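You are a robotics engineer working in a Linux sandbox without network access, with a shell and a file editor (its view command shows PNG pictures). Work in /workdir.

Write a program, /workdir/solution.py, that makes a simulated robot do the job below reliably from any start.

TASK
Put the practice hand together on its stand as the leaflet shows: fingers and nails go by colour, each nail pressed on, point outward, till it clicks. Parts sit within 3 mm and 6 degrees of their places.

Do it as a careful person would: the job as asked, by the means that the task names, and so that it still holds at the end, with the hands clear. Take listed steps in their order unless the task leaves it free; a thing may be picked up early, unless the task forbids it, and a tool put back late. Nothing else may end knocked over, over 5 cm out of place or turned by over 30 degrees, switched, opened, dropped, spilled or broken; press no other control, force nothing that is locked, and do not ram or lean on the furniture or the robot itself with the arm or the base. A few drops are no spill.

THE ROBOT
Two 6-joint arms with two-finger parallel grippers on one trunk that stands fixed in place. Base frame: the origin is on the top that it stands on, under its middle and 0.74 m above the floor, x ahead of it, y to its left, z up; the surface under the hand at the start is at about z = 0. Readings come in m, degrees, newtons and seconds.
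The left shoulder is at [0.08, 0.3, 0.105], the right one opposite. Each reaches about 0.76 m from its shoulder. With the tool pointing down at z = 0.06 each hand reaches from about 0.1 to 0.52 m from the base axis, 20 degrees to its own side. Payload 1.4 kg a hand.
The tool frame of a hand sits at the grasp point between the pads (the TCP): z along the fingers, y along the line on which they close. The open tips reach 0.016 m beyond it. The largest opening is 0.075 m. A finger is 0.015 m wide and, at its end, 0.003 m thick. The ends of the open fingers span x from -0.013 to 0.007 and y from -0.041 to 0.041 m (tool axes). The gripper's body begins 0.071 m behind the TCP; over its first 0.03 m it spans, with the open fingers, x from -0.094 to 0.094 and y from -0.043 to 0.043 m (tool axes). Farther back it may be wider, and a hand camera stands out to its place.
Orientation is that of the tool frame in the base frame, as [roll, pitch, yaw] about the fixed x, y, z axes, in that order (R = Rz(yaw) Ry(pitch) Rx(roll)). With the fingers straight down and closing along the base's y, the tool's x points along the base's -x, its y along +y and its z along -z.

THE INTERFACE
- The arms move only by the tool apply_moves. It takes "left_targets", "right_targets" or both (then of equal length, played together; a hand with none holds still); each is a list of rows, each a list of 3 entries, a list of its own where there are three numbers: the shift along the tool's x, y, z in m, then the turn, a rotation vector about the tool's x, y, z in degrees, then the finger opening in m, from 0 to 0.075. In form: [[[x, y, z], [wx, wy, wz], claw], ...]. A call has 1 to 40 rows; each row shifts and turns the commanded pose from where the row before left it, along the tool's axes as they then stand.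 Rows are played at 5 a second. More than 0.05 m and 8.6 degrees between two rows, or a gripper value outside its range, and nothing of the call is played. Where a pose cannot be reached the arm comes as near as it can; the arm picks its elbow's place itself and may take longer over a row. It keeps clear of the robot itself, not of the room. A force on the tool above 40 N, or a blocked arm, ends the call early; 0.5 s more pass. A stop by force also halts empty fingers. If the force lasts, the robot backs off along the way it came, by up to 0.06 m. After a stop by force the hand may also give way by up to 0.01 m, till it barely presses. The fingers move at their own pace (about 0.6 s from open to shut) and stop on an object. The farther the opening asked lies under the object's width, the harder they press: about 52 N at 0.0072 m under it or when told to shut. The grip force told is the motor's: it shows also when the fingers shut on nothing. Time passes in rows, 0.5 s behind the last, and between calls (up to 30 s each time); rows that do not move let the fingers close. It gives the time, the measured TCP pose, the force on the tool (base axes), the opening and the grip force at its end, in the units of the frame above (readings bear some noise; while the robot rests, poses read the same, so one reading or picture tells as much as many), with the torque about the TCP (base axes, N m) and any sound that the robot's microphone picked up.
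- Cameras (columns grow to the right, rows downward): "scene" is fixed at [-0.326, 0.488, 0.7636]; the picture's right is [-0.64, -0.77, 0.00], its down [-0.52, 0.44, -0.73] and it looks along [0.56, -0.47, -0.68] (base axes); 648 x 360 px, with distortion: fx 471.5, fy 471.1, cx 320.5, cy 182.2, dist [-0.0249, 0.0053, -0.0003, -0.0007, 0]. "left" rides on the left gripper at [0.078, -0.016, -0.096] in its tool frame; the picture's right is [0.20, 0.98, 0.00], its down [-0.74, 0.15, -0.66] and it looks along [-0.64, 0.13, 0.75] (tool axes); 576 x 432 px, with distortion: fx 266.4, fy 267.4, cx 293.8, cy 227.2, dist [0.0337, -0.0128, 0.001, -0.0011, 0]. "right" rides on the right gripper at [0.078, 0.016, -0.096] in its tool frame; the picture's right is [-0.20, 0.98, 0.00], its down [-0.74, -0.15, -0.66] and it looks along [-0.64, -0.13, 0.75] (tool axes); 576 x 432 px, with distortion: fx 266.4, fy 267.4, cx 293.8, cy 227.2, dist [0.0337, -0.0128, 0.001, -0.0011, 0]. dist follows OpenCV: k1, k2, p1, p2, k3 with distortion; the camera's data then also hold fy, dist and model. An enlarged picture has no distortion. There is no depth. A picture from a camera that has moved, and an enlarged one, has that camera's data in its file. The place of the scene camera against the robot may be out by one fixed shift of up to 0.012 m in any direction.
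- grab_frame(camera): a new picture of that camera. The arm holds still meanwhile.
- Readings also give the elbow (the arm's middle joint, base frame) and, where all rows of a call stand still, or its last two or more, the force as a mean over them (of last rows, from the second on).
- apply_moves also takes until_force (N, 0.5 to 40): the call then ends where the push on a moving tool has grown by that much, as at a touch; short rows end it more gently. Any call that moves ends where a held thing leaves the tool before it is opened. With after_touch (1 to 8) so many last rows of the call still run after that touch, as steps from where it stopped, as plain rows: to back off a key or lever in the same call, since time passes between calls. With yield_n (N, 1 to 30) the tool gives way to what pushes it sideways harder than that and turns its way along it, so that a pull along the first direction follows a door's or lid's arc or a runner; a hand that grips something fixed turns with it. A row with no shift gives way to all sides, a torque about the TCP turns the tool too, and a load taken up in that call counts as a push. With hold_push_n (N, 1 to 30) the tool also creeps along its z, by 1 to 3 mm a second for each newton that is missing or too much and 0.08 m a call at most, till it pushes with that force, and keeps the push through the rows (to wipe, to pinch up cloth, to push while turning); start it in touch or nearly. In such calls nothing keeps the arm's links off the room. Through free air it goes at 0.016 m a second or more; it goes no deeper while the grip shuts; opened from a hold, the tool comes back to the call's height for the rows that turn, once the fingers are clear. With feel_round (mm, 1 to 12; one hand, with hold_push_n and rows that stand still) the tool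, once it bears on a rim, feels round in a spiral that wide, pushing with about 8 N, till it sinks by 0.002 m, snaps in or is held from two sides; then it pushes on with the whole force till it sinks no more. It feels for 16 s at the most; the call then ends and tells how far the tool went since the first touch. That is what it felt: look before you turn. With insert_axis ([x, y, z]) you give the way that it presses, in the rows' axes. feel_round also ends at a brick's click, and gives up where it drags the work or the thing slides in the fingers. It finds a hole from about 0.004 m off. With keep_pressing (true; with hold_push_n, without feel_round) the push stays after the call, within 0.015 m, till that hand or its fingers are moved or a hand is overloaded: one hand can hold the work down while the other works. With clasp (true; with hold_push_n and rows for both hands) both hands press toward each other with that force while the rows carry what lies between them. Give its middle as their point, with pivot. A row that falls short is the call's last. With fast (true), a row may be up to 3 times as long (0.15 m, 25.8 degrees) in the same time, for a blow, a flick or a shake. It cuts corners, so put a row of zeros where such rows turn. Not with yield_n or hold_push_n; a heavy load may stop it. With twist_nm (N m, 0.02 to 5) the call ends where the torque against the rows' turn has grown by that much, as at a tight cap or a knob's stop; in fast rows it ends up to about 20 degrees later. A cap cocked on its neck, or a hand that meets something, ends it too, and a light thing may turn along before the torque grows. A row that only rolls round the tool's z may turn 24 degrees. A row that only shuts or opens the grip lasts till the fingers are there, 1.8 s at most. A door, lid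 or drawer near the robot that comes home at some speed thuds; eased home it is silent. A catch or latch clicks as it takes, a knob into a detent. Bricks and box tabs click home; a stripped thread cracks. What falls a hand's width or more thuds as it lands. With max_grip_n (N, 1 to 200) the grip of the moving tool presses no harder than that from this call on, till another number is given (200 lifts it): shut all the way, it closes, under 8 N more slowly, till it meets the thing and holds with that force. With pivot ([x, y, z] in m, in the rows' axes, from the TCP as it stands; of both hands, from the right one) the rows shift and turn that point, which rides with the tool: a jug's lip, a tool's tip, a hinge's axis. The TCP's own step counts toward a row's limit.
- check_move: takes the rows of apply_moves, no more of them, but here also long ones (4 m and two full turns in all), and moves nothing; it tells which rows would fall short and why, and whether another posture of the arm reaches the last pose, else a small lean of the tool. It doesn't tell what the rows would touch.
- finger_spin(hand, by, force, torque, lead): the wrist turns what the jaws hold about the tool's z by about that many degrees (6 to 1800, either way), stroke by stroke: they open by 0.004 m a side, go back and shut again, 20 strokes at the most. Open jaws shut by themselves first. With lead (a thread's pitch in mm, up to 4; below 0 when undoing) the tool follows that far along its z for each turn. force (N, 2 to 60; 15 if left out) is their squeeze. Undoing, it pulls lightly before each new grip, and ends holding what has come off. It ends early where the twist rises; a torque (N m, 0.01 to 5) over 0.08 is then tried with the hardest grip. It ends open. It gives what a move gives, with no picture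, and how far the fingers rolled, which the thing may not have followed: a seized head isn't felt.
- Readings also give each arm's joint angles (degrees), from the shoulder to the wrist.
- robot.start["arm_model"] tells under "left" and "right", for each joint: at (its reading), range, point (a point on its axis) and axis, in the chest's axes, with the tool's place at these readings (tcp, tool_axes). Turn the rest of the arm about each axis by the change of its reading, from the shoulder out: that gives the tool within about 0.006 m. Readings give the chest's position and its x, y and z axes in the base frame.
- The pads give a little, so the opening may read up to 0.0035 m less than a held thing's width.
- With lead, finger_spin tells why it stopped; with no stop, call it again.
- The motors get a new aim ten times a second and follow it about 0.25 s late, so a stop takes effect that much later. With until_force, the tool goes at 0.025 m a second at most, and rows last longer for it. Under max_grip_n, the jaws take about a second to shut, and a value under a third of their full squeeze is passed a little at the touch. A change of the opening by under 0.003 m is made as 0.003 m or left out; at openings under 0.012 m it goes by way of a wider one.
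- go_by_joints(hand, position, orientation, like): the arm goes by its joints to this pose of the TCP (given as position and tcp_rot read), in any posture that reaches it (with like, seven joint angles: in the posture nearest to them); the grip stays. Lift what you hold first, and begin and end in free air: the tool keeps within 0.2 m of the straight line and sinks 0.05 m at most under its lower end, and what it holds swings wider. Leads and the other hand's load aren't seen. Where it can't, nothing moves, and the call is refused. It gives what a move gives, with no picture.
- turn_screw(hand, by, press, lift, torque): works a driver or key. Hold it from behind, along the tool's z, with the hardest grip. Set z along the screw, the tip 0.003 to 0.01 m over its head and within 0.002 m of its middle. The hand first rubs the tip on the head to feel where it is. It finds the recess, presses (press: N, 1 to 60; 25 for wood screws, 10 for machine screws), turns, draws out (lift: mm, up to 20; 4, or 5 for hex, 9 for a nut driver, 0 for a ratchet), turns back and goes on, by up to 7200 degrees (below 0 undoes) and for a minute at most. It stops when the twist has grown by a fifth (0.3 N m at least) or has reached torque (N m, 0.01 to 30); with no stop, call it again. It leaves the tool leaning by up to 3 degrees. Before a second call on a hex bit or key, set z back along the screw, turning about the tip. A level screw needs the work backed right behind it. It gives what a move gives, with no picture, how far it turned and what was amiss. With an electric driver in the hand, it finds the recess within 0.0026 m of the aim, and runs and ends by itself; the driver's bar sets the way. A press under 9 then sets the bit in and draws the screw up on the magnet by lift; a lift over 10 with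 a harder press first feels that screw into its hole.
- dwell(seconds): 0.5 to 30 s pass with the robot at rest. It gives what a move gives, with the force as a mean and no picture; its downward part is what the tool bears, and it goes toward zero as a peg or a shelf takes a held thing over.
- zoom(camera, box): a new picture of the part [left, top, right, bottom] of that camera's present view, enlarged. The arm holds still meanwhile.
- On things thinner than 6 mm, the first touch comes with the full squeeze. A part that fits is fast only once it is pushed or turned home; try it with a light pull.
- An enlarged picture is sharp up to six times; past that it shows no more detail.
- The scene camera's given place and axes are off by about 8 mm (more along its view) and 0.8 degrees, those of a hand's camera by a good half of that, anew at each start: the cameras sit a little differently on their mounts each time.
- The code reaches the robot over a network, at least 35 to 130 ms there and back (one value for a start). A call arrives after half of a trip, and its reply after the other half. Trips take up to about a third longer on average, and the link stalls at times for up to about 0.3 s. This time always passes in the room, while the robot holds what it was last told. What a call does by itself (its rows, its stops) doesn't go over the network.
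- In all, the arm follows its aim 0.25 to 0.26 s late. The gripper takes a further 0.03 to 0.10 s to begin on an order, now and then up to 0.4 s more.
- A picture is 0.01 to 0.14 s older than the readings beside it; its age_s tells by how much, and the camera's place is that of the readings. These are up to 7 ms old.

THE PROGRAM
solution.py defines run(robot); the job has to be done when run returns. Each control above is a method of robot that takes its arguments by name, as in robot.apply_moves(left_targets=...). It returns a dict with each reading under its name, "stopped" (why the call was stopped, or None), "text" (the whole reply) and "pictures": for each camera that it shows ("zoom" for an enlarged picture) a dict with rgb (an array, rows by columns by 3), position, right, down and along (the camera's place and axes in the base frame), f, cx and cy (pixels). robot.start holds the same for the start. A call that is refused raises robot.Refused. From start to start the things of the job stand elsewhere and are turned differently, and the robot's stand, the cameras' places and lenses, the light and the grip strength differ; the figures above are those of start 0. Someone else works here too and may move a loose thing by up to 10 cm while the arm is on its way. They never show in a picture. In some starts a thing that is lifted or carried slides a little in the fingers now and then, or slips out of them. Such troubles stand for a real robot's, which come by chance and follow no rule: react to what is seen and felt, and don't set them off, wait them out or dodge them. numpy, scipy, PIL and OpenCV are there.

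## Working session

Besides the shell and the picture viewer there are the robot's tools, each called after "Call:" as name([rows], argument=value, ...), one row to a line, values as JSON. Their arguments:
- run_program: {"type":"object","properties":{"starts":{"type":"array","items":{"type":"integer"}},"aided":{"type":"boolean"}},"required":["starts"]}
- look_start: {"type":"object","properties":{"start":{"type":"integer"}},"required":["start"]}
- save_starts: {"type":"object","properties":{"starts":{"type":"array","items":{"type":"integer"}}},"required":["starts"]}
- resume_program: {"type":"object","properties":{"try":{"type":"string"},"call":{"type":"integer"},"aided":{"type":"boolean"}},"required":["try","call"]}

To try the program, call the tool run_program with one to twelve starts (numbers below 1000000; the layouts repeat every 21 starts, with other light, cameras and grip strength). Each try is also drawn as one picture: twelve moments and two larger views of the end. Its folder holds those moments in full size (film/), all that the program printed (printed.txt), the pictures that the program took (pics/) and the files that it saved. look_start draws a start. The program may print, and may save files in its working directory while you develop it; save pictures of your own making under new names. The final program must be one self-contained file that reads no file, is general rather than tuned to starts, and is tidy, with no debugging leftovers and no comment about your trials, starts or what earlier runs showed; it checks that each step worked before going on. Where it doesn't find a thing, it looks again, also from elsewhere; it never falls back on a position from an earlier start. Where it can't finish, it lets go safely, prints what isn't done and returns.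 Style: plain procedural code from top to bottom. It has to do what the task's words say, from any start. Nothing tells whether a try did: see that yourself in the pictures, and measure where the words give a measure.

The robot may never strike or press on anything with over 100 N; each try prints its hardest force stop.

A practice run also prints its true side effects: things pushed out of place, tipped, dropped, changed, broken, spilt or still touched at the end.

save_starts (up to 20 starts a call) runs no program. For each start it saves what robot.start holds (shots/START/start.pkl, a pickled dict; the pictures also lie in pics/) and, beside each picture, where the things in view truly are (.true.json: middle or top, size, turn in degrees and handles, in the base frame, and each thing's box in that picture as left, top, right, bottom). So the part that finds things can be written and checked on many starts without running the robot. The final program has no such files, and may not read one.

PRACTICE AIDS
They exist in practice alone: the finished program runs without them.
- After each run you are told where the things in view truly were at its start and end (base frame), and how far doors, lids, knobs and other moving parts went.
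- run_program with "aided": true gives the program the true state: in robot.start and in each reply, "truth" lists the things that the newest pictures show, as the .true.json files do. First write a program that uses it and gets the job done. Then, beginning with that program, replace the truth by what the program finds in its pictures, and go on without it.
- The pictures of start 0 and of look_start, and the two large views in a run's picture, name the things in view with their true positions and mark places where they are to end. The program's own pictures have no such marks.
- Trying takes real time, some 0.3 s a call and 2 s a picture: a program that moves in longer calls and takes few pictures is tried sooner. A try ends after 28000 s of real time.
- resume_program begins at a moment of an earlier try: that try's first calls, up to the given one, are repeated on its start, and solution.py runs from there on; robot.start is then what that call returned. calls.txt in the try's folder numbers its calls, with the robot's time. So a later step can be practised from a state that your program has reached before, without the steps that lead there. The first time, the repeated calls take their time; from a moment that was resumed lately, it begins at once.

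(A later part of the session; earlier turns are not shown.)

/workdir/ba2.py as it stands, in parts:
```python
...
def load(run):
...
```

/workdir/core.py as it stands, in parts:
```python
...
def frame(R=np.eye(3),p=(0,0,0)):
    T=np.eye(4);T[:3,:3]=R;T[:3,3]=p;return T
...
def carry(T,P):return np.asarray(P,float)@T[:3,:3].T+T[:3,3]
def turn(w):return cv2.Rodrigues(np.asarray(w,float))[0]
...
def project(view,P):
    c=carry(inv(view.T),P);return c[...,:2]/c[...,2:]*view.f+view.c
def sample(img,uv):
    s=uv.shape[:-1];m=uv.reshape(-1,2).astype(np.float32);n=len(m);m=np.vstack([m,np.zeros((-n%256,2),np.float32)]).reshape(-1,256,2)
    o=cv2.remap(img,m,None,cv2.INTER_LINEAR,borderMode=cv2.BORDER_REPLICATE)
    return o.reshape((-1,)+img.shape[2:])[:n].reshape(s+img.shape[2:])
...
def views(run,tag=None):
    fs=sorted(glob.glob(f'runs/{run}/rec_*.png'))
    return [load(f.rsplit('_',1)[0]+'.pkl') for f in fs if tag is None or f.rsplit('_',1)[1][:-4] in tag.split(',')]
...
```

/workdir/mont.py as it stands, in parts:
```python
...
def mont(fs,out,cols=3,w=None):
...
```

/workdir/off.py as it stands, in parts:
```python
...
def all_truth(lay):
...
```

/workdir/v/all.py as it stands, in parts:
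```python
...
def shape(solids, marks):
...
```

```bash
cd /workdir && cat src/90_job.py src/95_run.py; echo ------; cat hx.py; echo ------; cat ex.py; echo -----; tail -30 sol_chain.py
```

```text
# ---------------------------------------------------------------- the job

def new_camera(job, name):
    picture = job.robot.start["pictures"][name]
    camera = new_body(job, name, "camera")
    camera.focal, camera.centre = picture["f"], np.array([picture["cx"], picture["cy"]])
    camera.size = np.array(picture["rgb"].shape[1::-1], float)
    camera.nominal = picture_pose(picture)
    return camera


def add_arm(job, side, foot):
    start = job.robot.start
    read, base = read_pose(start, side), shift(*foot, SHOULDER_HEIGHT)
    opening = float(np.clip(start[side + "_opening"], 0, WIDE_OPEN))
    q = joints_for(base, read)
    arm = Record(side=side, foot=np.r_[foot, 0], base=base, q=q, aim=q, lead=USUAL_LEAD, band=FRICTION_BAND, adrift=True,
                 play=np.zeros(6), errors=np.r_[np.zeros(12), USUAL_FOOTING], opening=opening, grip=opening,
                 slots=claim_slots(job, np.r_[BIAS_SPREAD, SLACK_SPREAD, FOOTING_SPREAD]), load=None, width=0.0, gape=opening, misses=0,
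                 angles=start[side + "_joint angles"])
    job.arms.append(arm)
    arm.jaws = new_body(job, side + " jaws", "jaws")
    assume(job, arm.jaws, np.eye(4), np.zeros(6), arm)
    learn(job, job.trunk, arm.jaws, read, certainty(2.5, 2.5, 2.5, np.inf, np.inf, np.inf))
    arm.camera = new_camera(job, side)
    arm.camera.nominal = inverse(read) @ arm.camera.nominal
    assume(job, arm.camera, arm.camera.nominal, spread(5, 5, 5, 0.4, 0.4, 0.4), arm)


def new_job(robot):
    job = Record(robot=robot, covariance=np.zeros((0, 0)), bodies=[], arms=[], clicks=0, setbacks=0,
                 random=np.random.default_rng(0))
    job.known = np.ones(map_points(FINE).shape[:2], bool)
    job.trunk = new_body(job, "trunk", "trunk", trunk_shape())
    job.trunk.pose = np.eye(4)
    add_arm(job, "left", (0.06, 0.3))
    add_arm(job, "right", (0.06, -0.3))
    job.scene = new_camera(job, "scene")
    assume(job, job.scene, job.scene.nominal, spread(10, 10, 10, 0.7, 0.7, 0.7))
    job.leaflet = new_body(job, "leaflet", "leaflet", leaflet_shape())
    job.stand = new_body(job, "stand", "stand", stand_shape())
    job.holder = new_body(job, "tip holder", "holder", holder_shape())
    job.palm = new_body(job, "palm", "palm", palm_shape())
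    job.fingers = [new_body(job, colour + " finger", "finger", finger_shape(colour), colour) for colour in COLOURS]
    job.nails = [new_body(job, colour + " nail", "nail", nail_shape(colour), colour) for colour in COLOURS]
    job.palm.parent, job.palm.seat = job.stand, seat_on_stand()
    for finger, nail in zip(job.fingers, job.nails):
        finger.parent, finger.seat = job.palm, seat_on_palm(finger.colour)
        nail.parent, nail.seat = finger, seat_on_finger(nail.colour)
    job.parts = [job.palm] + job.fingers + job.nails
    return job



def advance(job, body):
    """Take the next step with a part. True once it is seen in its place."""
    for each in (body.parent, body):
        if not each.seen and not each.hand:
            find(job, each)
    offset = offset_of(body)
    body.seated = in_seat(body)
    body.clicked &= body.seated
    say('advance', body.name, mmdeg(offset), 'seated', body.seated, 'clicked', body.clicked, tr(body))
    if body.seated and body.kind == "nail" and not body.clicked:
        press_home(job, body)
    elif body.seated and body.kind == "finger" and abs(offset[5]) > 2 * DEG:
        straighten(job, body)
    elif body.seated and (body.clicked or offset[Z] < 3 * MM):
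        return True
    else:
        move(job, body)
    return False


def move(job, body):
    plan = plan_for(job, body)
    if not body.hand and body.pose[Z, Z] < -0.5 and body.kind == "nail":
        turn_over(job, plan, body)
    elif not body.hand:
        costs = pick_costs(job, plan, body, body.pose)
        if not np.isfinite(costs).any():
            pinch(job, plan, body)
        else:
            arm, grasp = cheapest(job, costs, plan.grasps)
            say('pick', arm.side, euler(grasp), 'cost %.1f' % costs.min())
            pick(job, arm, body, grasp, HANDLING[body.kind].width)
    elif (body.pose[Z, Z] > 0) and body.kind == "nail":
        hand_over(job, plan, body.hand)
    deliver(job, plan, body.hand)


def recover(job):
    """Free the hands from whatever they touch."""
    for arm in job.arms:
        if tool_pose(arm)[Z, 3] < 0.08:
            if arm.load is None and arm.grip == 0:
                set_opening(job, arm, arm.opening + 8 * MM)
            rise(job, arm, 0.03)


def install(job, body):
    job.setbacks = 0
    for _ in range(14):
        try:
            if advance(job, body):
                return True
        except Setback as setback:
            say('SETBACK', setback)
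            job.setbacks += 1
            try:
                recover(job)
            except Setback as setback:
                say('SETBACK', setback)
    return False
------
"dev harness: the program's source plus logging"
import glob,os,sys,time,pickle
SRC=os.environ.get('SRC','/workdir/src')
exec(compile(''.join(open(f).read() for f in sorted(glob.glob(SRC+'/*.py'))),'/workdir/v/all.py','exec'),globals())
np.set_printoptions(precision=1,suppress=True,linewidth=200)
H=Record(misses=[],calls=0,n=0,truth={},t=0,log=None,save=True,views=[],quiet=False,force=6,pull=2)
def say(*a):
    if H.log is None:H.log=open('log.txt','w')
    print('[%.0f]'%H.t,*a,file=H.log,flush=True)
def gap_to_shape(b,p):return gap_to_solids(b.shape.solids,p)
def mmdeg(v):return np.r_[v[:3]/MM,v[3:]/DEG]
class Spy:
    def __init__(s,r):s.r=r;s.start=r.start;s.Refused=r.Refused;s.note(r.start)
    def note(s,r):
        for o in r.get('truth') or []:H.truth[o['name']]=o
        H.t=r.get('t',H.t);return r
    def __getattr__(s,k):
        def f(**kw):
            H.calls+=1;r=s.note(getattr(s.r,k)(**kw))
            if r.get('stopped'):say('STOPPED',r['stopped'])
            for l in r['text'].split('\n'):
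                if not l.startswith(('left_','right_','t:','chest','left joints allow','right joints allow')) and k not in('zoom','grab_frame') and l.strip() and l!=r.get('stopped'):say('TEXT',l[:200])
            return r
        return f
def overlay(job,view,body,pose,col=(0,255,255),im=None):
    if im is None:im=np.ascontiguousarray((255*view.image[:,:,::-1]**.75).astype(np.uint8))
    line=outline(job,view,body,pose)
    for u in project(view,carry(pose,line.points)):cv2.circle(im,tuple(int(round(x*8)) for x in u),9,col,-1,cv2.LINE_AA,3)
    return im
_fit=fit_outline
def fit_outline(job,view,body,expected,prior,start=None):
    f=_fit(job,view,body,expected,prior,start)
    if H.quiet:return f
    H.n+=1
    if f:say('fit',H.n,view.camera.name,body.name,'m%.2f n%d s%.1f'%(f.match,f.count,f.surprise),mmdeg(step_between(view.pose@expected,view.pose@f.pose)))
    else:say('fit',H.n,view.camera.name,body.name,None)
    if H.save:
        im=overlay(job,view,body,expected,(255,0,0))
        if f:overlay(job,view,body,f.pose,im=im)
        cv2.imwrite('f%03d.jpg'%H.n,im)
        if f and H.save==2:pickle.dump(dict(image=(view.image*255+.5).astype(np.uint8),focal=view.focal,centre=view.centre,size=view.size,pose=view.pose,name=body.name,rel=f.pose,match=f.match,held=body.hand is not None),open('f%03d.pkl'%H.n,'wb'))
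    return f
def snap(job,camera,points=None,margin=.02):
    v=take_view(job,camera) if points is None else view_of(job,camera,np.array(points),margin);H.n+=1
    cv2.imwrite('f%03d.jpg'%H.n,(255*v.image[:,:,::-1]**.75).astype(np.uint8));say('snap',H.n);return v
def tname(b):return {'stand':'hand stand','holder':'tip holder','palm':'practice palm','leaflet':'leaflet'}.get(b.kind) or b.colour+(' almond nail' if b.kind=='nail' else ' ball thumb' if b.colour=='red' else ' ball finger')
def tpose(b):
    o=H.truth[tname(b)];T=shift(*o['centre'])@spin(Z,o['yaw']*DEG)
    if b.kind=='nail':return T@(spin(X,-o['tilt']*DEG) if o['tilt']<35 else spin(Y,o['tilt']*DEG))
    T=T@shift(z=-o['size'][2]/2)
    if b.kind=='palm':return T@shift(.0072,.0029)
    if b.kind=='finger':return T@shift(0,-o['size'][1]/2+.0064)
    return T
def tdiff(b):return mmdeg(step_between(tpose(b),place_of(b)))

def jump(job,arm,T):
    q=readings_for(arm,T);assert joint_room(q)>-.05,q/DEG
    return follow(job,arm,sweep(arm,arm.q,q))
def _pack(v,job):
    if isinstance(v,Record):
        for i,a in enumerate(job.arms):
            if v is a:return ('@arm',i)
        for i,b in enumerate(job.bodies):
            if v is b:return ('@body',i)
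        return ('@rec',{k:_pack(x,job) for k,x in vars(v).items() if not callable(x)})
    if isinstance(v,list):return [_pack(x,job) for x in v]
    if isinstance(v,dict):return {k:_pack(x,job) for k,x in v.items() if k not in('pictures','arm_model')}
    return v
def _unpack(v,job):
    if isinstance(v,tuple) and len(v)==2 and isinstance(v[0],str) and v[0][:1]=='@':
        return job.arms[v[1]] if v[0]=='@arm' else job.bodies[v[1]] if v[0]=='@body' else Record(**_unpack(v[1],job))
    if isinstance(v,list):return [_unpack(x,job) for x in v]
    if isinstance(v,dict):return {k:_unpack(x,job) for k,x in v.items()}
    return v
def checkpoint(job):
    np.save('misses.npy',np.array(H.misses))
    d=lambda r,skip:{k:_pack(v,job) for k,v in vars(r).items() if k not in skip}
    pickle.dump(dict(job=d(job,('robot','bodies','arms')),arms=[d(a,()) for a in job.arms],bodies=[d(b,('shape',)) for b in job.bodies],truth=H.truth,n=H.n),open('ck%d.pkl'%H.calls,'wb'));say('CHECKPOINT',H.calls)
def restore(robot,path):
    s=pickle.load(open('/workdir/runs/'+path,'rb'))
    job=new_job(Record(start=pickle.load(open('/workdir/shots/0/start.pkl','rb'))));job.robot=robot and Spy(robot)
    for r,d in zip([job]+job.arms+job.bodies,[s['job']]+s['arms']+s['bodies']):vars(r).update(_unpack(d,job))
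    H.truth=s['truth'];H.n=s['n'];H.calls=int(path.split('ck')[-1][:-4]);return job
def hull_table(job):
    pts=[corners_of(b) for b in job.parts+[job.stand,job.holder] if b.pose is not None]+[np.array([[.06,.4,0],[.06,-.4,0],[0,0,0]])]
    r,c=cells_of(np.vstack(pts),FINE);m=np.zeros(map_points(FINE).shape[:2],np.uint8)
    cv2.fillConvexPoly(m,cv2.convexHull(np.c_[c,r].astype(np.int32)),1);job.table=cv2.dilate(m,disc(25)[1])>0
    if job.palm.pose[0,3]>.65:P=map_points(FINE);job.table=(P[...,1]<.36)&(P[...,1]>-.42)&(P[...,0]>0)
def tr(b):
    o=H.truth[tname(b)];return 'T %s yaw %d tilt %d'%(np.array(o['centre'])*1000,o['yaw'],o['tilt'])
def euler(P):return np.r_[P[:3,3]/MM,Rotation.from_matrix(P[:3,:3]).as_euler('ZXY',degrees=True)]
def toff(b):
    if b.parent is None:return ''
    o=H.truth[tname(b)];S=tpose(b.parent)@b.seat;P=tpose(b)
    return 'TRUE off %s tilt %d'%(mmdeg(step_between(np.eye(4),inverse(S)@P))[[0,1,2,5]],o['tilt'])
H.obs=[];_learn=learn;_note=note_joints
def learn(job,camera,body,seen,information):
    a=camera.hand
    if a is not None and camera.kind=='camera':H.obs.append(dict(side=a.side,q=a.q.copy(),play=a.play,ways=getattr(a,'ways',np.zeros(6)).copy(),name=body.name,kind=body.kind,seen=seen,info=information,held=body.hand is not None,n=H.n,t=H.t,load=a.load and a.load.name,
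        true=tpose(body) if body.kind!='jaws' and tname(body) in H.truth else None,nominal=camera.nominal,mount=camera.pose.copy(),aim=a.aim.copy()))
    _learn(job,camera,body,seen,information)
def note_joints(job,arm,path):
    w=getattr(arm,'ways',np.zeros(6));b=arm.q
    for q in np.atleast_2d(path):w=np.clip(w+(q-b)/(.15*DEG),-1,1);b=q
    arm.ways=w;_note(job,arm,path)
def dump():pickle.dump(H.obs,open('obs.pkl','wb'))
------
from hx import *
import hx,traceback
def begin(robot):
    job=new_job(Spy(robot))
    say('leaflet',H.truth['leaflet']['centre'],H.truth['leaflet']['yaw'])
    for a in job.arms:
        renew_aim(job,a);follow(job,a,sweep(a,a.q,np.r_[a.q[0],LOOKOUT[1:]]));calibrate_camera(job,a)
        pass_through(job,a,[PERCH,PERCH+(np.sign(a.foot[Y])*25*DEG,0,0,0,0,0)])
    snap(job,job.scene)
    say('leaflet',H.truth['leaflet']['centre'],H.truth['leaflet']['yaw'])
    for a in job.arms:snap(job,a.camera)
    for b in [job.leaflet,job.stand,job.holder]+job.parts:
        if tname(b) in H.truth:assume(job,b,tpose(b),spread(3,3,.3,.3,.3,2) if b.kind!='nail' else spread(3,3,1,3,3,3));b.seen=True
    for n in job.nails:
        if H.truth[tname(n)]['tilt']!=24 or H.truth[tname(n)]['centre'][2]>.007:n.seen=False
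    hull_table(job)
    for a in job.arms[::-1]:
        near=sorted(job.fingers,key=lambda b:abs(length(b.pose[:2,3]-a.foot[:2])-.33))[:2]
        tour(job,a,near+near+[job.stand])
    say('leaflet',H.truth['leaflet']['centre'],H.truth['leaflet']['yaw'])
    return job
def tour(job,a,bs,dist=.22):
    park(job,other_arm(job,a));used=[]
    for b in bs:
        d=take_vantage(job,a,corners_of(b),dist,used)
        if d is not None:used.append(d);look_at(job,a.camera,b)
def identify(job,a,b,n=3):
    o=H.truth[tname(b)];c=np.array(o['centre']);gs=[]
    for k,r in enumerate(rests_of(b)):
        for t in (0,np.pi):
            P=spin(Z,o['yaw']*DEG+t)@r;P[:3,3]=c;gs.append(Record(pose=P,score=0,tag='%d/%d'%(k,t)))
    used=[];save=H.save
    for k in range(n):
        d=take_vantage(job,a,c[None],.18,used,40*DEG);used+=[d]*(d is not None);assume(job,b,gs[0].pose,spread(3,3,3,10,10,10))
        v=view_of(job,a.camera,corners_of(b),.012);H.save=False;H.quiet=True
        try_guesses(job,v,b,gs,spread(2,2,2,8,8,8) if k==0 else spread(1.5,1.5,1.5,4,4,4));H.save=save;H.quiet=False
        say('guesses',b.name,[(g.tag,round(g.score,2)) for g in gs[:5]])
        assume(job,b,gs[0].pose,spread(2,2,2,3,3,3));observe(job,v,b)
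    say('identified',b.name,euler(b.pose),tr(b))
def find(job,b):
    if not hasattr(job.robot.r,'w'):snap(job,job.scene)
    a=min(job.arms,key=lambda a:abs(length(tpose(b)[:2,3]-a.foot[:2])-.33)+(a.load is not None));park(job,other_arm(job,a))
    if b.kind=='nail':identify(job,a,b,2)
    else:assume(job,b,tpose(b),spread(3,3,.3,.3,.3,2));tour(job,a,[b,b],.28)
    b.seen=True;b.seated=in_seat(b);settle(job,b)
hx.find=find
def do(job,parts):
    for b in parts:
        try:ok=install(job,b)
        except Exception:say('EXC',traceback.format_exc()[-900:]);return
        say('DONE' if ok else 'FAILED',b.name,toff(b));checkpoint(job)
        if not ok:return
-----
import sys; sys.path.insert(0,'/workdir')
from ex import *
def run(robot):
    job=begin(robot);checkpoint(job)
    do(job,job.parts)
```

```bash
cd /workdir && cat mock.py; echo -----; cat off.py; echo -----; cat sv1.py; echo ----; cat core.py | head -80; cat sl.sh lg.sh
```

```text
"a kinematic stand-in for the robot, with perfect sight: smoke tests only"
from hx import *
import hx,off
_press=press;hx.FRICTION_BAND=np.full(6,1e-6);hx.USUAL_LEAD=np.zeros(6)
class Mock:
    class Refused(Exception):pass
    def __init__(s,n):
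        s.w=off.offline(n,False);s.start=dict(s.w.robot.start);s.start['truth']=list(H.truth.values());s.t=0
        s.T={a.side:read_pose(s.start,a.side) for a in s.w.arms};s.open={'left':.075,'right':.075};s.held={};s.heard=''
        s.by={b.name:b for b in s.w.bodies}
        for b in s.w.parts:
            if b.kind=='nail' and 100>H.truth[tname(b)]['tilt']>35:b.pose=shift(*b.pose[:2,3])@spin(Z,heading(b.pose))@NAIL_AT_REST
        hx._fit=s.fit;H.save=False;hx.STIFFNESS=np.full(6,1e9);hx.press=lambda job,arm,spot,forces:(_press(job,arm,spot,forces)[0] or max(forces)>10,np.zeros(3))
    def arm(s,side):return s.w.arms[side=='right']
    def reply(s):
        r=dict(stopped=None,text='',t=s.t,heard=s.heard);s.heard=''
        for k,T in s.T.items():
            r[k+'_position']=T[:3,3];r[k+'_tcp_rot']=Rotation.from_matrix(T[:3,:3]).as_euler('xyz',degrees=True);r[k+'_opening']=s.open[k];r[k+'_joint angles']=[0]*7
        for b in s.w.parts:
            o=H.truth[tname(b)];c=b.pose
            if b.kind!='nail':c=c@inverse(inverse(shift(*o['centre'])@spin(Z,o['yaw']*DEG))@tpose(b))
            o['centre']=list(c[:3,3]);o['yaw']=heading(c)/DEG
        return r
    def apply_moves(s,**kw):
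        for side in s.T:
            rows=kw.get(side+'_targets',[]);assert len(rows)<=40,len(rows);a=s.arm(side)
            for d,w,g in rows:
                assert length(np.array(d))<=.05 and length(np.array(w))<=8.6 and 0<=g<=.075
                old=tool_pose(a);s.T[side]=s.T[side]@nudged(np.eye(4),np.r_[d,np.array(w)*DEG]);a.q=joints_for(a.base,s.T[side]);s.t+=.2
                assert np.isfinite(a.q).all();T=tool_pose(a)
                if side in s.held:
                    b,rel=s.held[side];b.pose=T@rel
                    if g>s.open[side]:
                        del s.held[side]
                        if s.held:s.open[side]=g;continue
                        e=step_between(b.parent.pose@b.seat,b.pose)
                        if length(e[:2])<.004:b.pose=b.parent.pose@b.seat;s.heard='snap'*(b.kind=='nail')
                        else:b.pose=shift(*b.pose[:2,3])@spin(Z,heading(b.pose))@rests_of(b)[0]
                    else:continue
                p=carry(T,[PAD])
                if g<.002 and s.open[side]>.009 and s.open[side]<.07:
                    b=min(s.w.parts,key=lambda b:gap_to_shape(b,carry(inverse(b.pose),p))[0])
                    if gap_to_shape(b,carry(inverse(b.pose),p))[0]<.005:
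                        s.held[side]=(b,inverse(T)@b.pose);s.open[side]=.002 if b.kind=='nail' and s.held[side][1][2,2]>0 else HANDLING[b.kind].width;continue
                if g<.002:
                    for b in s.w.parts:
                        if gap_to_shape(b,carry(inverse(b.pose)@old,[TIP]))[0]<.005:b.pose=shift(*(carry(T,[TIP])-carry(old,[TIP]))[0,:2])@b.pose
                s.open[side]=g
        return s.reply()
    def go_by_joints(s,hand,position,orientation,like):
        s.T[hand]=frame(Rotation.from_euler('xyz',orientation,degrees=True).as_matrix(),position);return s.reply()
    def zoom(s,camera,box):
        c=s.by[camera];P=c.nominal if camera=='scene' else s.T[camera]@c.nominal;k=c.size[0]/(box[2]-box[0]);r=s.reply()
        r['pictures']={'zoom':dict(rgb=np.zeros((int(c.size[1]),int(c.size[0]),3),np.uint8),position=P[:3,3],right=P[:3,0],down=P[:3,1],along=P[:3,2],f=c.focal*k,cx=(c.centre[0]-box[0])*k,cy=(c.centre[1]-box[1])*k)}
        return r
    def fit(s,job,view,body,expected,prior,start=None):
        pose=inverse(place_of(s.by[view.camera.name]))@place_of(s.by[body.name]);n=len(outline(job,view,body,pose).points)
        if n<12:return None
        e=step_between(expected,pose)
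        return Record(pose=pose,seen=pose,information=np.diag(1/spread(.2,.2,.5,.5,.5,.5)**2),surprise=min(np.sqrt(e@np.linalg.solve(prior,e)),3),match=1,middle=pose[:3,3],count=n,quality=1-length(e[3:]))
if __name__=='__main__':
    import runpy;os.makedirs('/workdir/v/mock',exist_ok=True);os.chdir('/workdir/v/mock')
    for n in sys.argv[1:]:
        H.log=open('log%s.txt'%n,'w');H.calls=0;t=time.time();m=Mock(int(n));runpy.run_path('/workdir/solution.py')['run'](m)
        print(n,'calls',H.calls,'robot s %d'%m.t,'cpu %d'%(time.time()-t),''.join('+' if length(step_between(b.parent.pose@b.seat,b.pose))<1e-6 else '-' for b in m.w.parts),flush=True)
-----
"offline jobs built from the saved starts and their truth"
from hx import *
import json,hx
def all_truth(lay):
    T={}
    for f in sorted(glob.glob('/workdir/shots/*/pics/000_*.true.json')):
        if int(f.split('/')[3])%21==lay:
            for o in json.load(open(f))['things']:T[o['name']]=o
    extra='/workdir/v/truth%d.json'%lay
    if os.path.exists(extra):
        for o in json.load(open(extra)):T.setdefault(o['name'],o)
    return T
def offline(s,parked=True):
    job=new_job(Record(start=pickle.load(open(f'/workdir/shots/{s}/start.pkl','rb'))));H.truth=all_truth(s%21)
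    for b in job.bodies:
        if b.shape is not None and b.kind!='trunk':
            if tname(b) in H.truth:assume(job,b,tpose(b),spread(1,1,1,1,1,1))
            else:print(s,'missing',b.name)
    if parked:
        for a in job.arms:a.q=a.aim=PERCH+(np.sign(a.foot[Y])*25*DEG,0,0,0,0,0)
    return job
-----
from core import *
from mont import mont
HUE={'red':358,'yellow':46,'green':143,'blue':219,'purple':277}
def table_gain(imgs):
    px=np.concatenate([i[::3,::3].reshape(-1,3) for i in imgs]);px=px[(px.max(1)<.93)&(px[:,1]>.25)]
    c=np.log(px[:,[0,2]]/px[:,1:2]+1e-3);c=c[(c.sum(1)<-.17)&(c[:,0]<.03)&(c>-.5).all(1)]
    m=np.median(c,0)
    return np.exp(np.array([-.14-m[0],0,-.16-m[1]])).astype(np.float32),m
def classify(img):
    H,S,V=cv2.split(cv2.cvtColor(img,cv2.COLOR_RGB2HSV));out={}
    for c,h in HUE.items():
        dh=np.abs((H-h+180)%360-180)
        w,s={'red':(13,.5),'yellow':(11,.48),'green':(25,.38),'blue':(18,.45),'purple':(22,.35)}[c]
        out[c]=(dh<w)&(S>s)&(V>.14)
    out['skin']=(np.abs(H-21)<11)&(S>.22)&(S<.68)&(V>.2)&~out['red']&~out['yellow']
    out['table']=(np.abs(H-112)<50)&(S>.06)&(S<.33)&(V>.15)
    return out
if __name__=='__main__':
    ims=[]
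    for run in sorted(glob.glob('runs/011_start*')):
        V=views(run[5:],'survey,tile,scene0')
        for cam in ('scene','left','right'):
            g=[v for v in V if v.cam==cam];gain,m=table_gain([v.img for v in g]);print(run,cam,m)
            if cam=='scene':v=g[5]
            else:v=g[len(g)//2]
            if cam==('left' if '13' not in run else 'right'):continue
            M=classify(v.img*gain);o=(v.img*gain*120).astype(np.uint8)
            for c,col in dict(red=(255,0,0),yellow=(255,255,0),green=(0,255,0),blue=(0,80,255),purple=(255,0,255),skin=(255,190,160),table=(40,90,90)).items():o[M[c]]=col
            ims.append(o[:,:,::-1])
    mont(ims,'v/a.png',4,400)
----
import numpy as np, cv2, pickle, glob
from types import SimpleNamespace as Record
from scipy.spatial.transform import Rotation
from scipy.optimize import least_squares
np.set_printoptions(precision=4,suppress=True,linewidth=200)
def frame(R=np.eye(3),p=(0,0,0)):
    T=np.eye(4);T[:3,:3]=R;T[:3,3]=p;return T
def inv(T):return frame(T[:3,:3].T,-T[:3,:3].T@T[:3,3])
def carry(T,P):return np.asarray(P,float)@T[:3,:3].T+T[:3,3]
def turn(w):return cv2.Rodrigues(np.asarray(w,float))[0]
def nudge(T,v):return T@frame(turn(v[3:]),v[:3])
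def project(view,P):
    c=carry(inv(view.T),P);return c[...,:2]/c[...,2:]*view.f+view.c
def sample(img,uv):
    s=uv.shape[:-1];m=uv.reshape(-1,2).astype(np.float32);n=len(m);m=np.vstack([m,np.zeros((-n%256,2),np.float32)]).reshape(-1,256,2)
    o=cv2.remap(img,m,None,cv2.INTER_LINEAR,borderMode=cv2.BORDER_REPLICATE)
    return o.reshape((-1,)+img.shape[2:])[:n].reshape(s+img.shape[2:])
def edges(img,uv,n,reach):
    s=np.arange(-reach-1,reach+1.1,.5);t=n[:,::-1]*[1,-1]
    prof=sum(sample(img,uv[:,None]+k*t[:,None]+s[None,:,None]*n[:,None]) for k in (-1.5,0,1.5))/3
    g=prof[:,2:]-prof[:,:-2];s=s[1:-1]
    g=np.linalg.norm(g,axis=2) if g.ndim==3 else np.abs(g)
    i=np.clip(np.argmax(g*np.exp(-.5*(s/reach/.9)**2),1),1,len(s)-2);k=np.arange(len(uv))
    a,b,c=g[k,i-1],g[k,i],g[k,i+1]
    return s[i]+.25*np.clip((a-c)/np.minimum(a-2*b+c,-1e-6),-2,2),b
MOUNT={'left':frame(turn([-.5993,-.4878,1.304]),[.0783,-.0163,-.0958]),'right':frame(turn([-.5993,-.4878,1.304]),[.0783,.0163,-.0958])}
_m=np.diag([1.,-1,1]);MOUNT['right'][:3,:3]=_m@MOUNT['left'][:3,:3]@np.diag([-1.,1,1])
def load(f):
    r=pickle.load(open(f,'rb'));p=r['pic'];rgb=p['rgb']
    if 'dist' in p:
        K=np.array([[p['f'],0,p['cx']],[0,p['fy'],p['cy']],[0,0,1]]);K2=K.copy();K2[1,1]=p['f'];rgb=cv2.undistort(rgb,K,p['dist'],None,K2)
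    u,_,vt=np.linalg.svd(np.array([p['right'],p['down'],p['along']]).T)
    return Record(rgb=rgb,img=cv2.GaussianBlur(rgb.astype(np.float32)/255,(0,0),.7),f=p['f'],c=np.array([p['cx'],p['cy']]),T=frame(u@vt,p['position']),cam=r['cam'],read=r['read'],tag=r['tag'],truth=r['truth'],file=f)
def views(run,tag=None):
    fs=sorted(glob.glob(f'runs/{run}/rec_*.png'))
    return [load(f.rsplit('_',1)[0]+'.pkl') for f in fs if tag is None or f.rsplit('_',1)[1][:-4] in tag.split(',')]
def draw(view,pts,col=(0,255,255),im=None,k=2,gamma=.7):
    if im is None:im=cv2.resize((255*(view.rgb[:,:,::-1]/255.)**gamma).astype(np.uint8),None,fx=k,fy=k,interpolation=cv2.INTER_CUBIC)
    for u in np.reshape(pts,(-1,2)):
        if np.isfinite(u).all() and abs(u).max()<1e4:cv2.circle(im,(int(round((u[0]+.5)*k*8-4)),int(round((u[1]+.5)*k*8-4))),8,col,-1,cv2.LINE_AA,3)
    return im
#!/bin/bash
# very short logs: sl.sh run lines width starts...
r=$1;n=$2;w=$3;shift 3
for s in "$@"; do echo == $s; grep -av "] fit\|] snap\|CHECK\|leaflet \[\| force \|renewed\|peek\|] guesses\|] before" runs/${r}_start$s/log.txt | sed 's/seated False clicked False //; s/advance \([a-z ]*\) \[.*\] T/adv \1 T/; s/review \([a-z ]*\) \[[^]]*\]/rev/; s/  */ /g; s/\([0-9]\.[0-9]\)[0-9]*/\1/g' | cut -c1-$w | sed -n "${n}p"; done
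#!/bin/bash
# short view of a log
grep -av "] TRAILS\|] fit\|] snap\|dragging\|CHECKPOINT\|] guesses\|] shut\|leaflet \[" runs/$1/log.txt | cut -c1-${3:-150} | sed 's/seated False clicked False //' | sed -n "${2:-1,200}p"
```

View /workdir/start0/pics/000_scene.png

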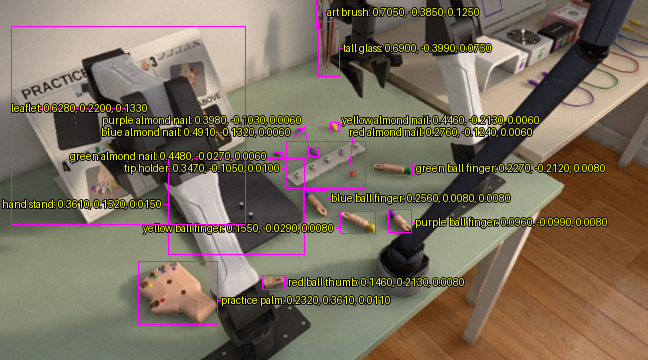

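```bash
cd /workdir && cat mont.py; ls runs/011_start0 | head -80; ls shots/0 shots/0/pics; python3 mont.py v/a.png 4 480 $(for s in 1 2 4 6 7 9 13 14 15 16 17 19; do echo shots/$s/pics/000_scene.png; done)
```

```text
import sys,cv2,numpy as np,glob
def mont(fs,out,cols=3,w=None):
    ims=[cv2.imread(f) if isinstance(f,str) else f for f in fs]
    W=w or max(i.shape[1] for i in ims); H=int(W*max(i.shape[0]/i.shape[1] for i in ims))+1
    cells=[]
    for f,i in zip(fs,ims):
        i=cv2.resize(i,(W,int(i.shape[0]*W/i.shape[1])),interpolation=cv2.INTER_AREA if W<i.shape[1] else cv2.INTER_CUBIC)
        o=np.zeros((H,W,3),np.uint8);o[:i.shape[0]]=i
        if isinstance(f,str):cv2.putText(o,f.split('/')[-1][:-4],(4,14),0,.45,(255,255,255),1)
        cells.append(o)
    while len(cells)%cols:cells.append(cells[0]*0)
    cv2.imwrite(out,np.vstack([np.hstack(cells[i:i+cols]) for i in range(0,len(cells),cols)]))
if __name__=='__main__':
    mont(sys.argv[4:],sys.argv[1],int(sys.argv[2]),int(sys.argv[3]) or None)
calls.txt
film
film.png
pics
printed.txt
rec_001.pkl
rec_001_scene0.png
rec_002.pkl
rec_002_tile.png
rec_003.pkl
rec_003_tile.png
rec_004.pkl
rec_004_tile.png
rec_005.pkl
rec_005_tile.png
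rec_006.pkl
rec_006_tile.png
rec_007.pkl
rec_007_tile.png
rec_008.pkl
rec_008_tile.png
rec_009.pkl
rec_009_tile.png
rec_010.pkl
rec_010_tile.png
rec_011.pkl
rec_011_tips.png
rec_012.pkl
rec_012_tips.png
rec_013.pkl
rec_013_tips.png
rec_014.pkl
rec_014_tips.png
rec_015.pkl
rec_015_survey.png
rec_016.pkl
rec_016_survey.png
rec_017.pkl
rec_017_survey.png
rec_018.pkl
rec_018_survey.png
rec_019.pkl
rec_019_survey.png
rec_020.pkl
rec_020_survey.png
rec_021.pkl
rec_021_survey.png
rec_022.pkl
rec_022_survey.png
rec_023.pkl
rec_023_survey.png
rec_024.pkl
rec_024_survey.png
rec_025.pkl
rec_025_tips.png
rec_026.pkl
rec_026_tips.png
rec_027.pkl
rec_027_tips.png
rec_028.pkl
rec_028_tips.png
rec_029.pkl
rec_029_survey.png
rec_030.pkl
rec_030_survey.png
rec_031.pkl
rec_031_survey.png
rec_032.pkl
rec_032_survey.png
rec_033.pkl
rec_033_survey.png
rec_034.pkl
rec_034_survey.png
rec_035.pkl
rec_035_survey.png
rec_036.pkl
rec_036_survey.png
rec_037.pkl
rec_037_survey.png
rec_038.pkl
shots/0:
pics
start.pkl

shots/0/pics:
000_left.json
000_left.png
000_left.true.json
000_right.json
000_right.png
000_right.true.json
000_scene.json
000_scene.png
000_scene.true.json
```

View /workdir/v/a.png

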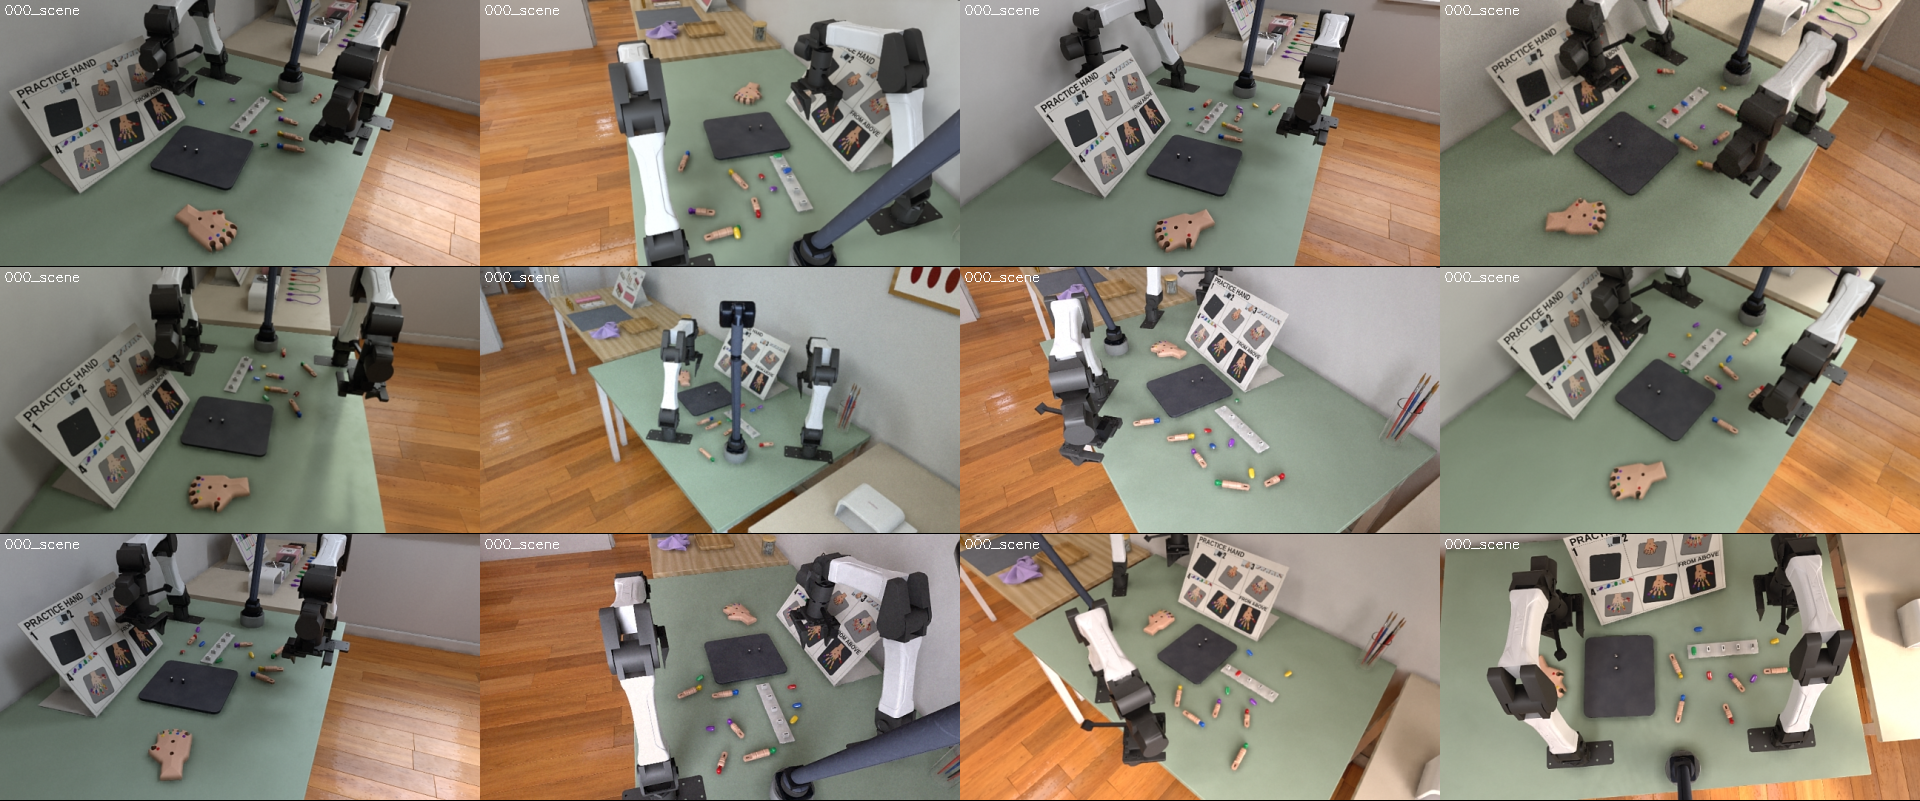

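```bash
cd /workdir && python3 - <<'E'
import pickle,numpy as np
from off import *
for s in range(21):
    st=pickle.load(open(f'shots/{s}/start.pkl','rb'));p=st['pictures']['scene']
    T=all_truth(s)
    f=lambda n:('%4d,%4d/%4d'%(*(np.array(T[n]['centre'][:2])*1000),T[n]['yaw'])) if n in T else '     --       '
    print(s,np.round(p['position'],2).tolist(),np.round(p['along'],2).tolist(),round(p['f']),'leaf',f('leaflet'),'stand',f('hand stand'),'hold',f('tip holder'),'palm',f('practice palm'),'L',np.round(st['left_position'],2).tolist())
E
```

```text
0 [-0.33, 0.49, 0.76] [0.56, -0.47, -0.68] 472 leaf  628, 220/ -86 stand  361, 152/ -92 hold  347,-105/  90 palm  232, 361/ -76 L [0.4, 0.3, 0.12]
1 [1.1, 0.38, 0.66] [-0.67, -0.39, -0.63] 444 leaf  580,-344/ 175 stand  508, -66/   9 hold  245, -47/   0 palm  712,  81/  -6 L [0.39, 0.3, 0.12]
2 [-0.3, 0.3, 0.67] [0.76, -0.21, -0.62] 431 leaf  446,-352/-178 stand  494, -21/  -3 hold  254, -72/  -4 palm  744,-133/  49 L [0.4, 0.3, 0.12]
3 [-0.16, 0.61, 1.11] [0.34, -0.54, -0.77] 472 leaf  609,   3/ -89 stand  340, -91/  91 hold  347,-355/  90 palm  126, 129/  -6 L [0.4, 0.3, 0.11]
4 [1.14, 0.33, 0.64] [-0.72, -0.34, -0.61] 409 leaf  552,-259/-176 stand  511,  15/   4 hold  245, -47/   0 palm  752, 102/-128 L [0.4, 0.3, 0.12]
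5 [-0.33, -0.66, 1.19] [0.41, 0.46, -0.79] 472 leaf  560, 117/ -84 stand  291, 148/ -94 hold  370,-108/  82 palm  331, 398/ -25 L [0.4, 0.3, 0.12]
6 [0.89, 0.46, 0.84] [-0.49, -0.41, -0.77] 472 leaf  455,-334/-173 stand  498, -61/   1 hold  245, -47/   0 palm  736,  -2/  46 L [0.39, 0.3, 0.12]
7 [1.14, 0.08, 0.7] [-0.73, -0.14, -0.67] 411 leaf  590,-332/ 172 stand  480, -54/  -1 hold  217, -74/  -7 palm  720, -30/-162 L [0.4, 0.3, 0.12]
8 [-0.25, 0.19, 1.32] [0.42, -0.05, -0.91] 472 leaf  629, 271/ -85 stand  348, 148/  83 hold  347,-105/  90 palm  224, 454/ 153 L [0.4, 0.3, 0.12]
9 [-1.07, -0.1, 1.04] [0.81, 0.14, -0.57] 472 leaf  623,  -3/-133 stand  376, 197/  40 hold  206,  -1/  45 palm  533, 365/ -67 L [0.4, 0.3, 0.13]
10 [-0.14, 0.64, 0.72] [0.44, -0.61, -0.66] 453 leaf  654, 165/ -90 stand  372, 131/ -84 hold  347,-155/  90 palm  337, 381/ -68 L [0.4, 0.3, 0.12]
11 [-0.09, -0.41, 0.84] [0.36, 0.45, -0.81] 361 leaf  656, 131/ -92 stand  342, 127/  96 hold  343,-160/  85 palm  215, 363/ -43 L [0.4, 0.3, 0.12]
12 [0.06, 0.4, 0.87] [0.19, -0.52, -0.83] 472 leaf  609, -62/ -85 stand  252, -58/-101 hold  369,-378/ 101 palm  297, 169/-118 L [0.4, 0.3, 0.12]
13 [0.58, -1.07, 0.73] [-0.16, 0.74, -0.65] 430 leaf  484,  39/ -46 stand  364,-204/ 133 hold      --        palm  218,  24/  67 L [0.3, 0.3, 0.13]
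14 [0.93, 0.34, 0.83] [-0.45, -0.35, -0.82] 427 leaf  536,-321/-170 stand  493, -23/   0 hold  245, -47/   0 palm  749,  90/-125 L [0.4, 0.3, 0.12]
15 [1.21, 0.38, 0.62] [-0.78, -0.3, -0.55] 455 leaf  513,-322/-176 stand  488, -37/   5 hold  245, -47/   0 palm  753,  42/ 115 L [0.4, 0.3, 0.11]
16 [-0.24, 0.24, 0.73] [0.69, -0.14, -0.71] 399 leaf  517,-346/-174 stand  492, -23/   1 hold  245, -47/   0 palm  749, -74/ -65 L [0.4, 0.3, 0.12]
17 [0.33, -0.96, 0.84] [0.06, 0.64, -0.77] 393 leaf  556,  57/ -44 stand  398,-196/ 134 hold      --        palm  243,  -4/ -39 L [0.31, 0.3, 0.12]
18 [-0.21, 0.6, 1.11] [0.35, -0.53, -0.77] 472 leaf  589, -52/ -85 stand  318, -87/  89 hold  347,-355/  90 palm  252, 239/ -69 L [0.4, 0.3, 0.12]
19 [0.07, -0.0, 1.05] [0.22, -0.02, -0.98] 462 leaf  598,  39/ -77 stand  288, 171/  88 hold  347,-155/  90 palm  299, 395/ 114 L [0.4, 0.3, 0.11]
20 [-0.16, 0.38, 0.86] [0.42, -0.5, -0.75] 472 leaf  600, -39/ -91 stand  323,  -7/  90 hold  350,-272/  90 palm  327, 226/   9 L [0.4, 0.3, 0.12]
```

```bash
cd /workdir && cat > lf1.py <<'E'
from core import *
from mont import mont
import sys
ims=[]
for run in ['011_start0','011_start2','011_start4','011_start9','011_start13','011_start20']:
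    V=views(run,'tile,survey');tr={}
    for v in V:
        for o in v.truth or []:tr[o['name']]=o
    o=tr['leaflet'];T=frame(turn([0,0,np.radians(o['yaw'])]),[*o['centre'][:2],0])
    u,w=np.meshgrid(np.arange(-250,250),np.arange(310,-30,-1));s=np.hypot(93.5,265)
    P=np.stack([u,-96.5+w*93.5/s,w*265/s],-1)/1000
    acc=np.zeros(u.shape+(3,));n=np.zeros(u.shape+(1,))
    for v in V:
        if v.tag!='tile':continue
        uv=project(v,carry(T,P.reshape(-1,3))).reshape(u.shape+(2,));ok=((uv>0)&(uv<np.array(v.img.shape[1::-1])-1)).all(-1)
        acc+=sample(v.img,uv)*ok[...,None];n+=ok[...,None]
    im=(acc/np.maximum(n,1)*255).astype(np.uint8)[:,:,::-1].copy()
    cv2.rectangle(im,(40,310-281),(460,310),(0,0,255),1);ims.append(im)
mont(ims,'v/a.png',3,600)
E
python3 lf1.py
```

```text
Traceback (most recent call last):
  File "/workdir/lf1.py", line 8, in <module>
    for o in v.truth or []:tr[o['name']]=o
                              ~^^^^^^^^
TypeError: string indices must be integers, not 'str'
```

View /workdir/v/a.png

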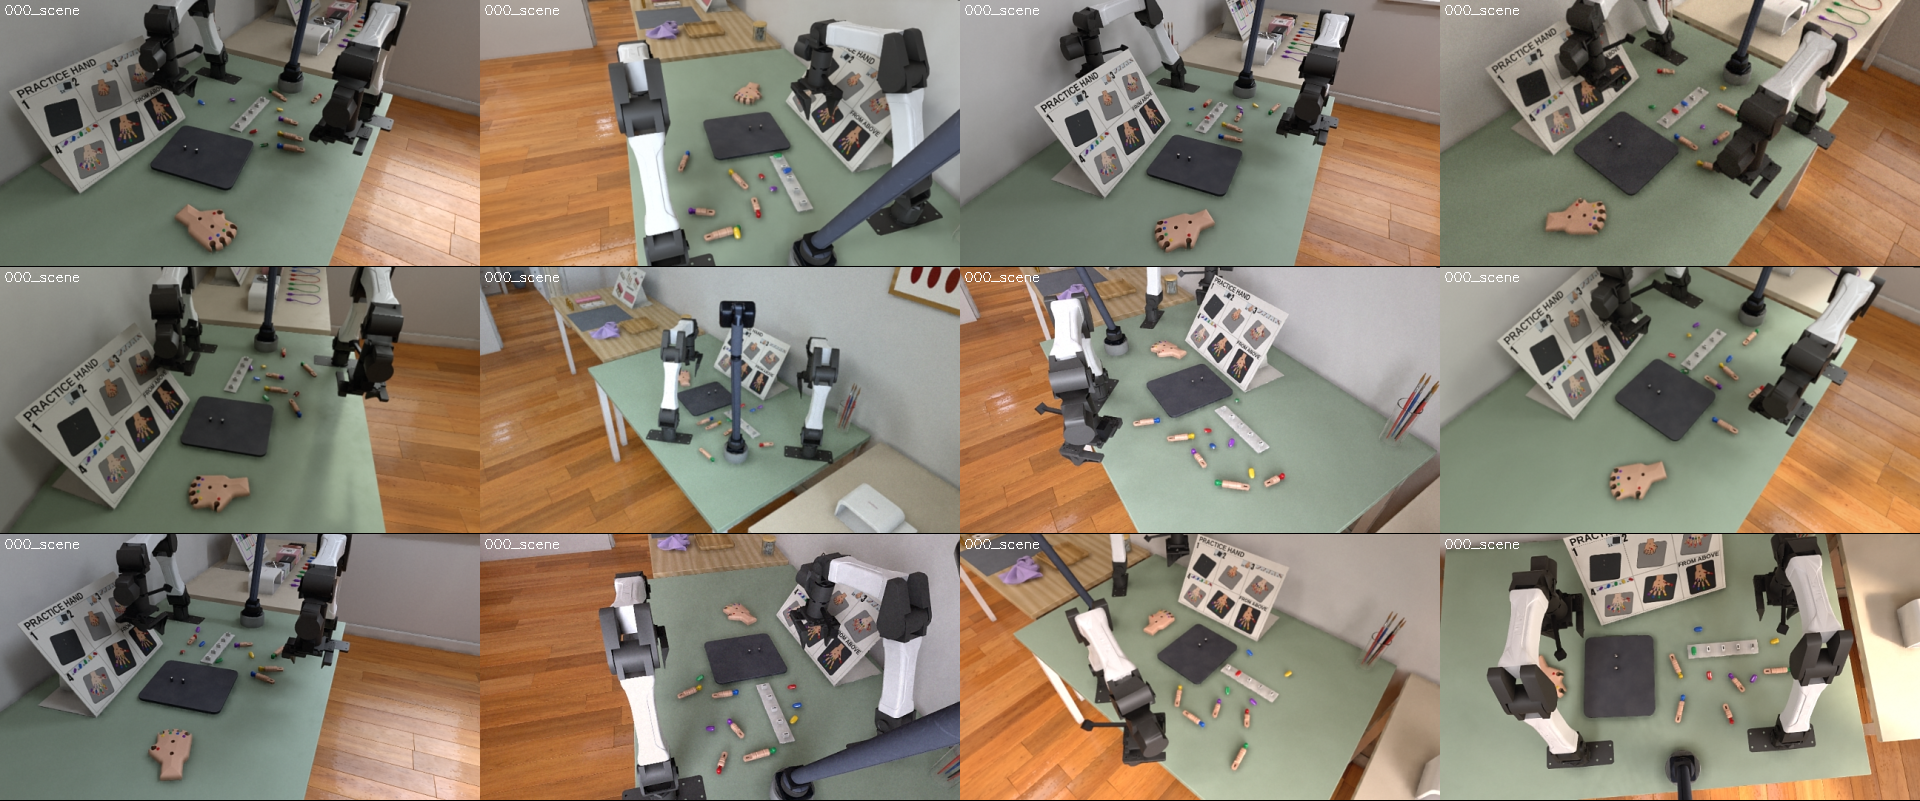

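```bash
cd /workdir && sed -i "s/for o in v.truth or \[\]:tr\[o\['name'\]\]=o/tr.update(v.truth or {})/" lf1.py && python3 lf1.py && echo ok
```

```text
ok
```

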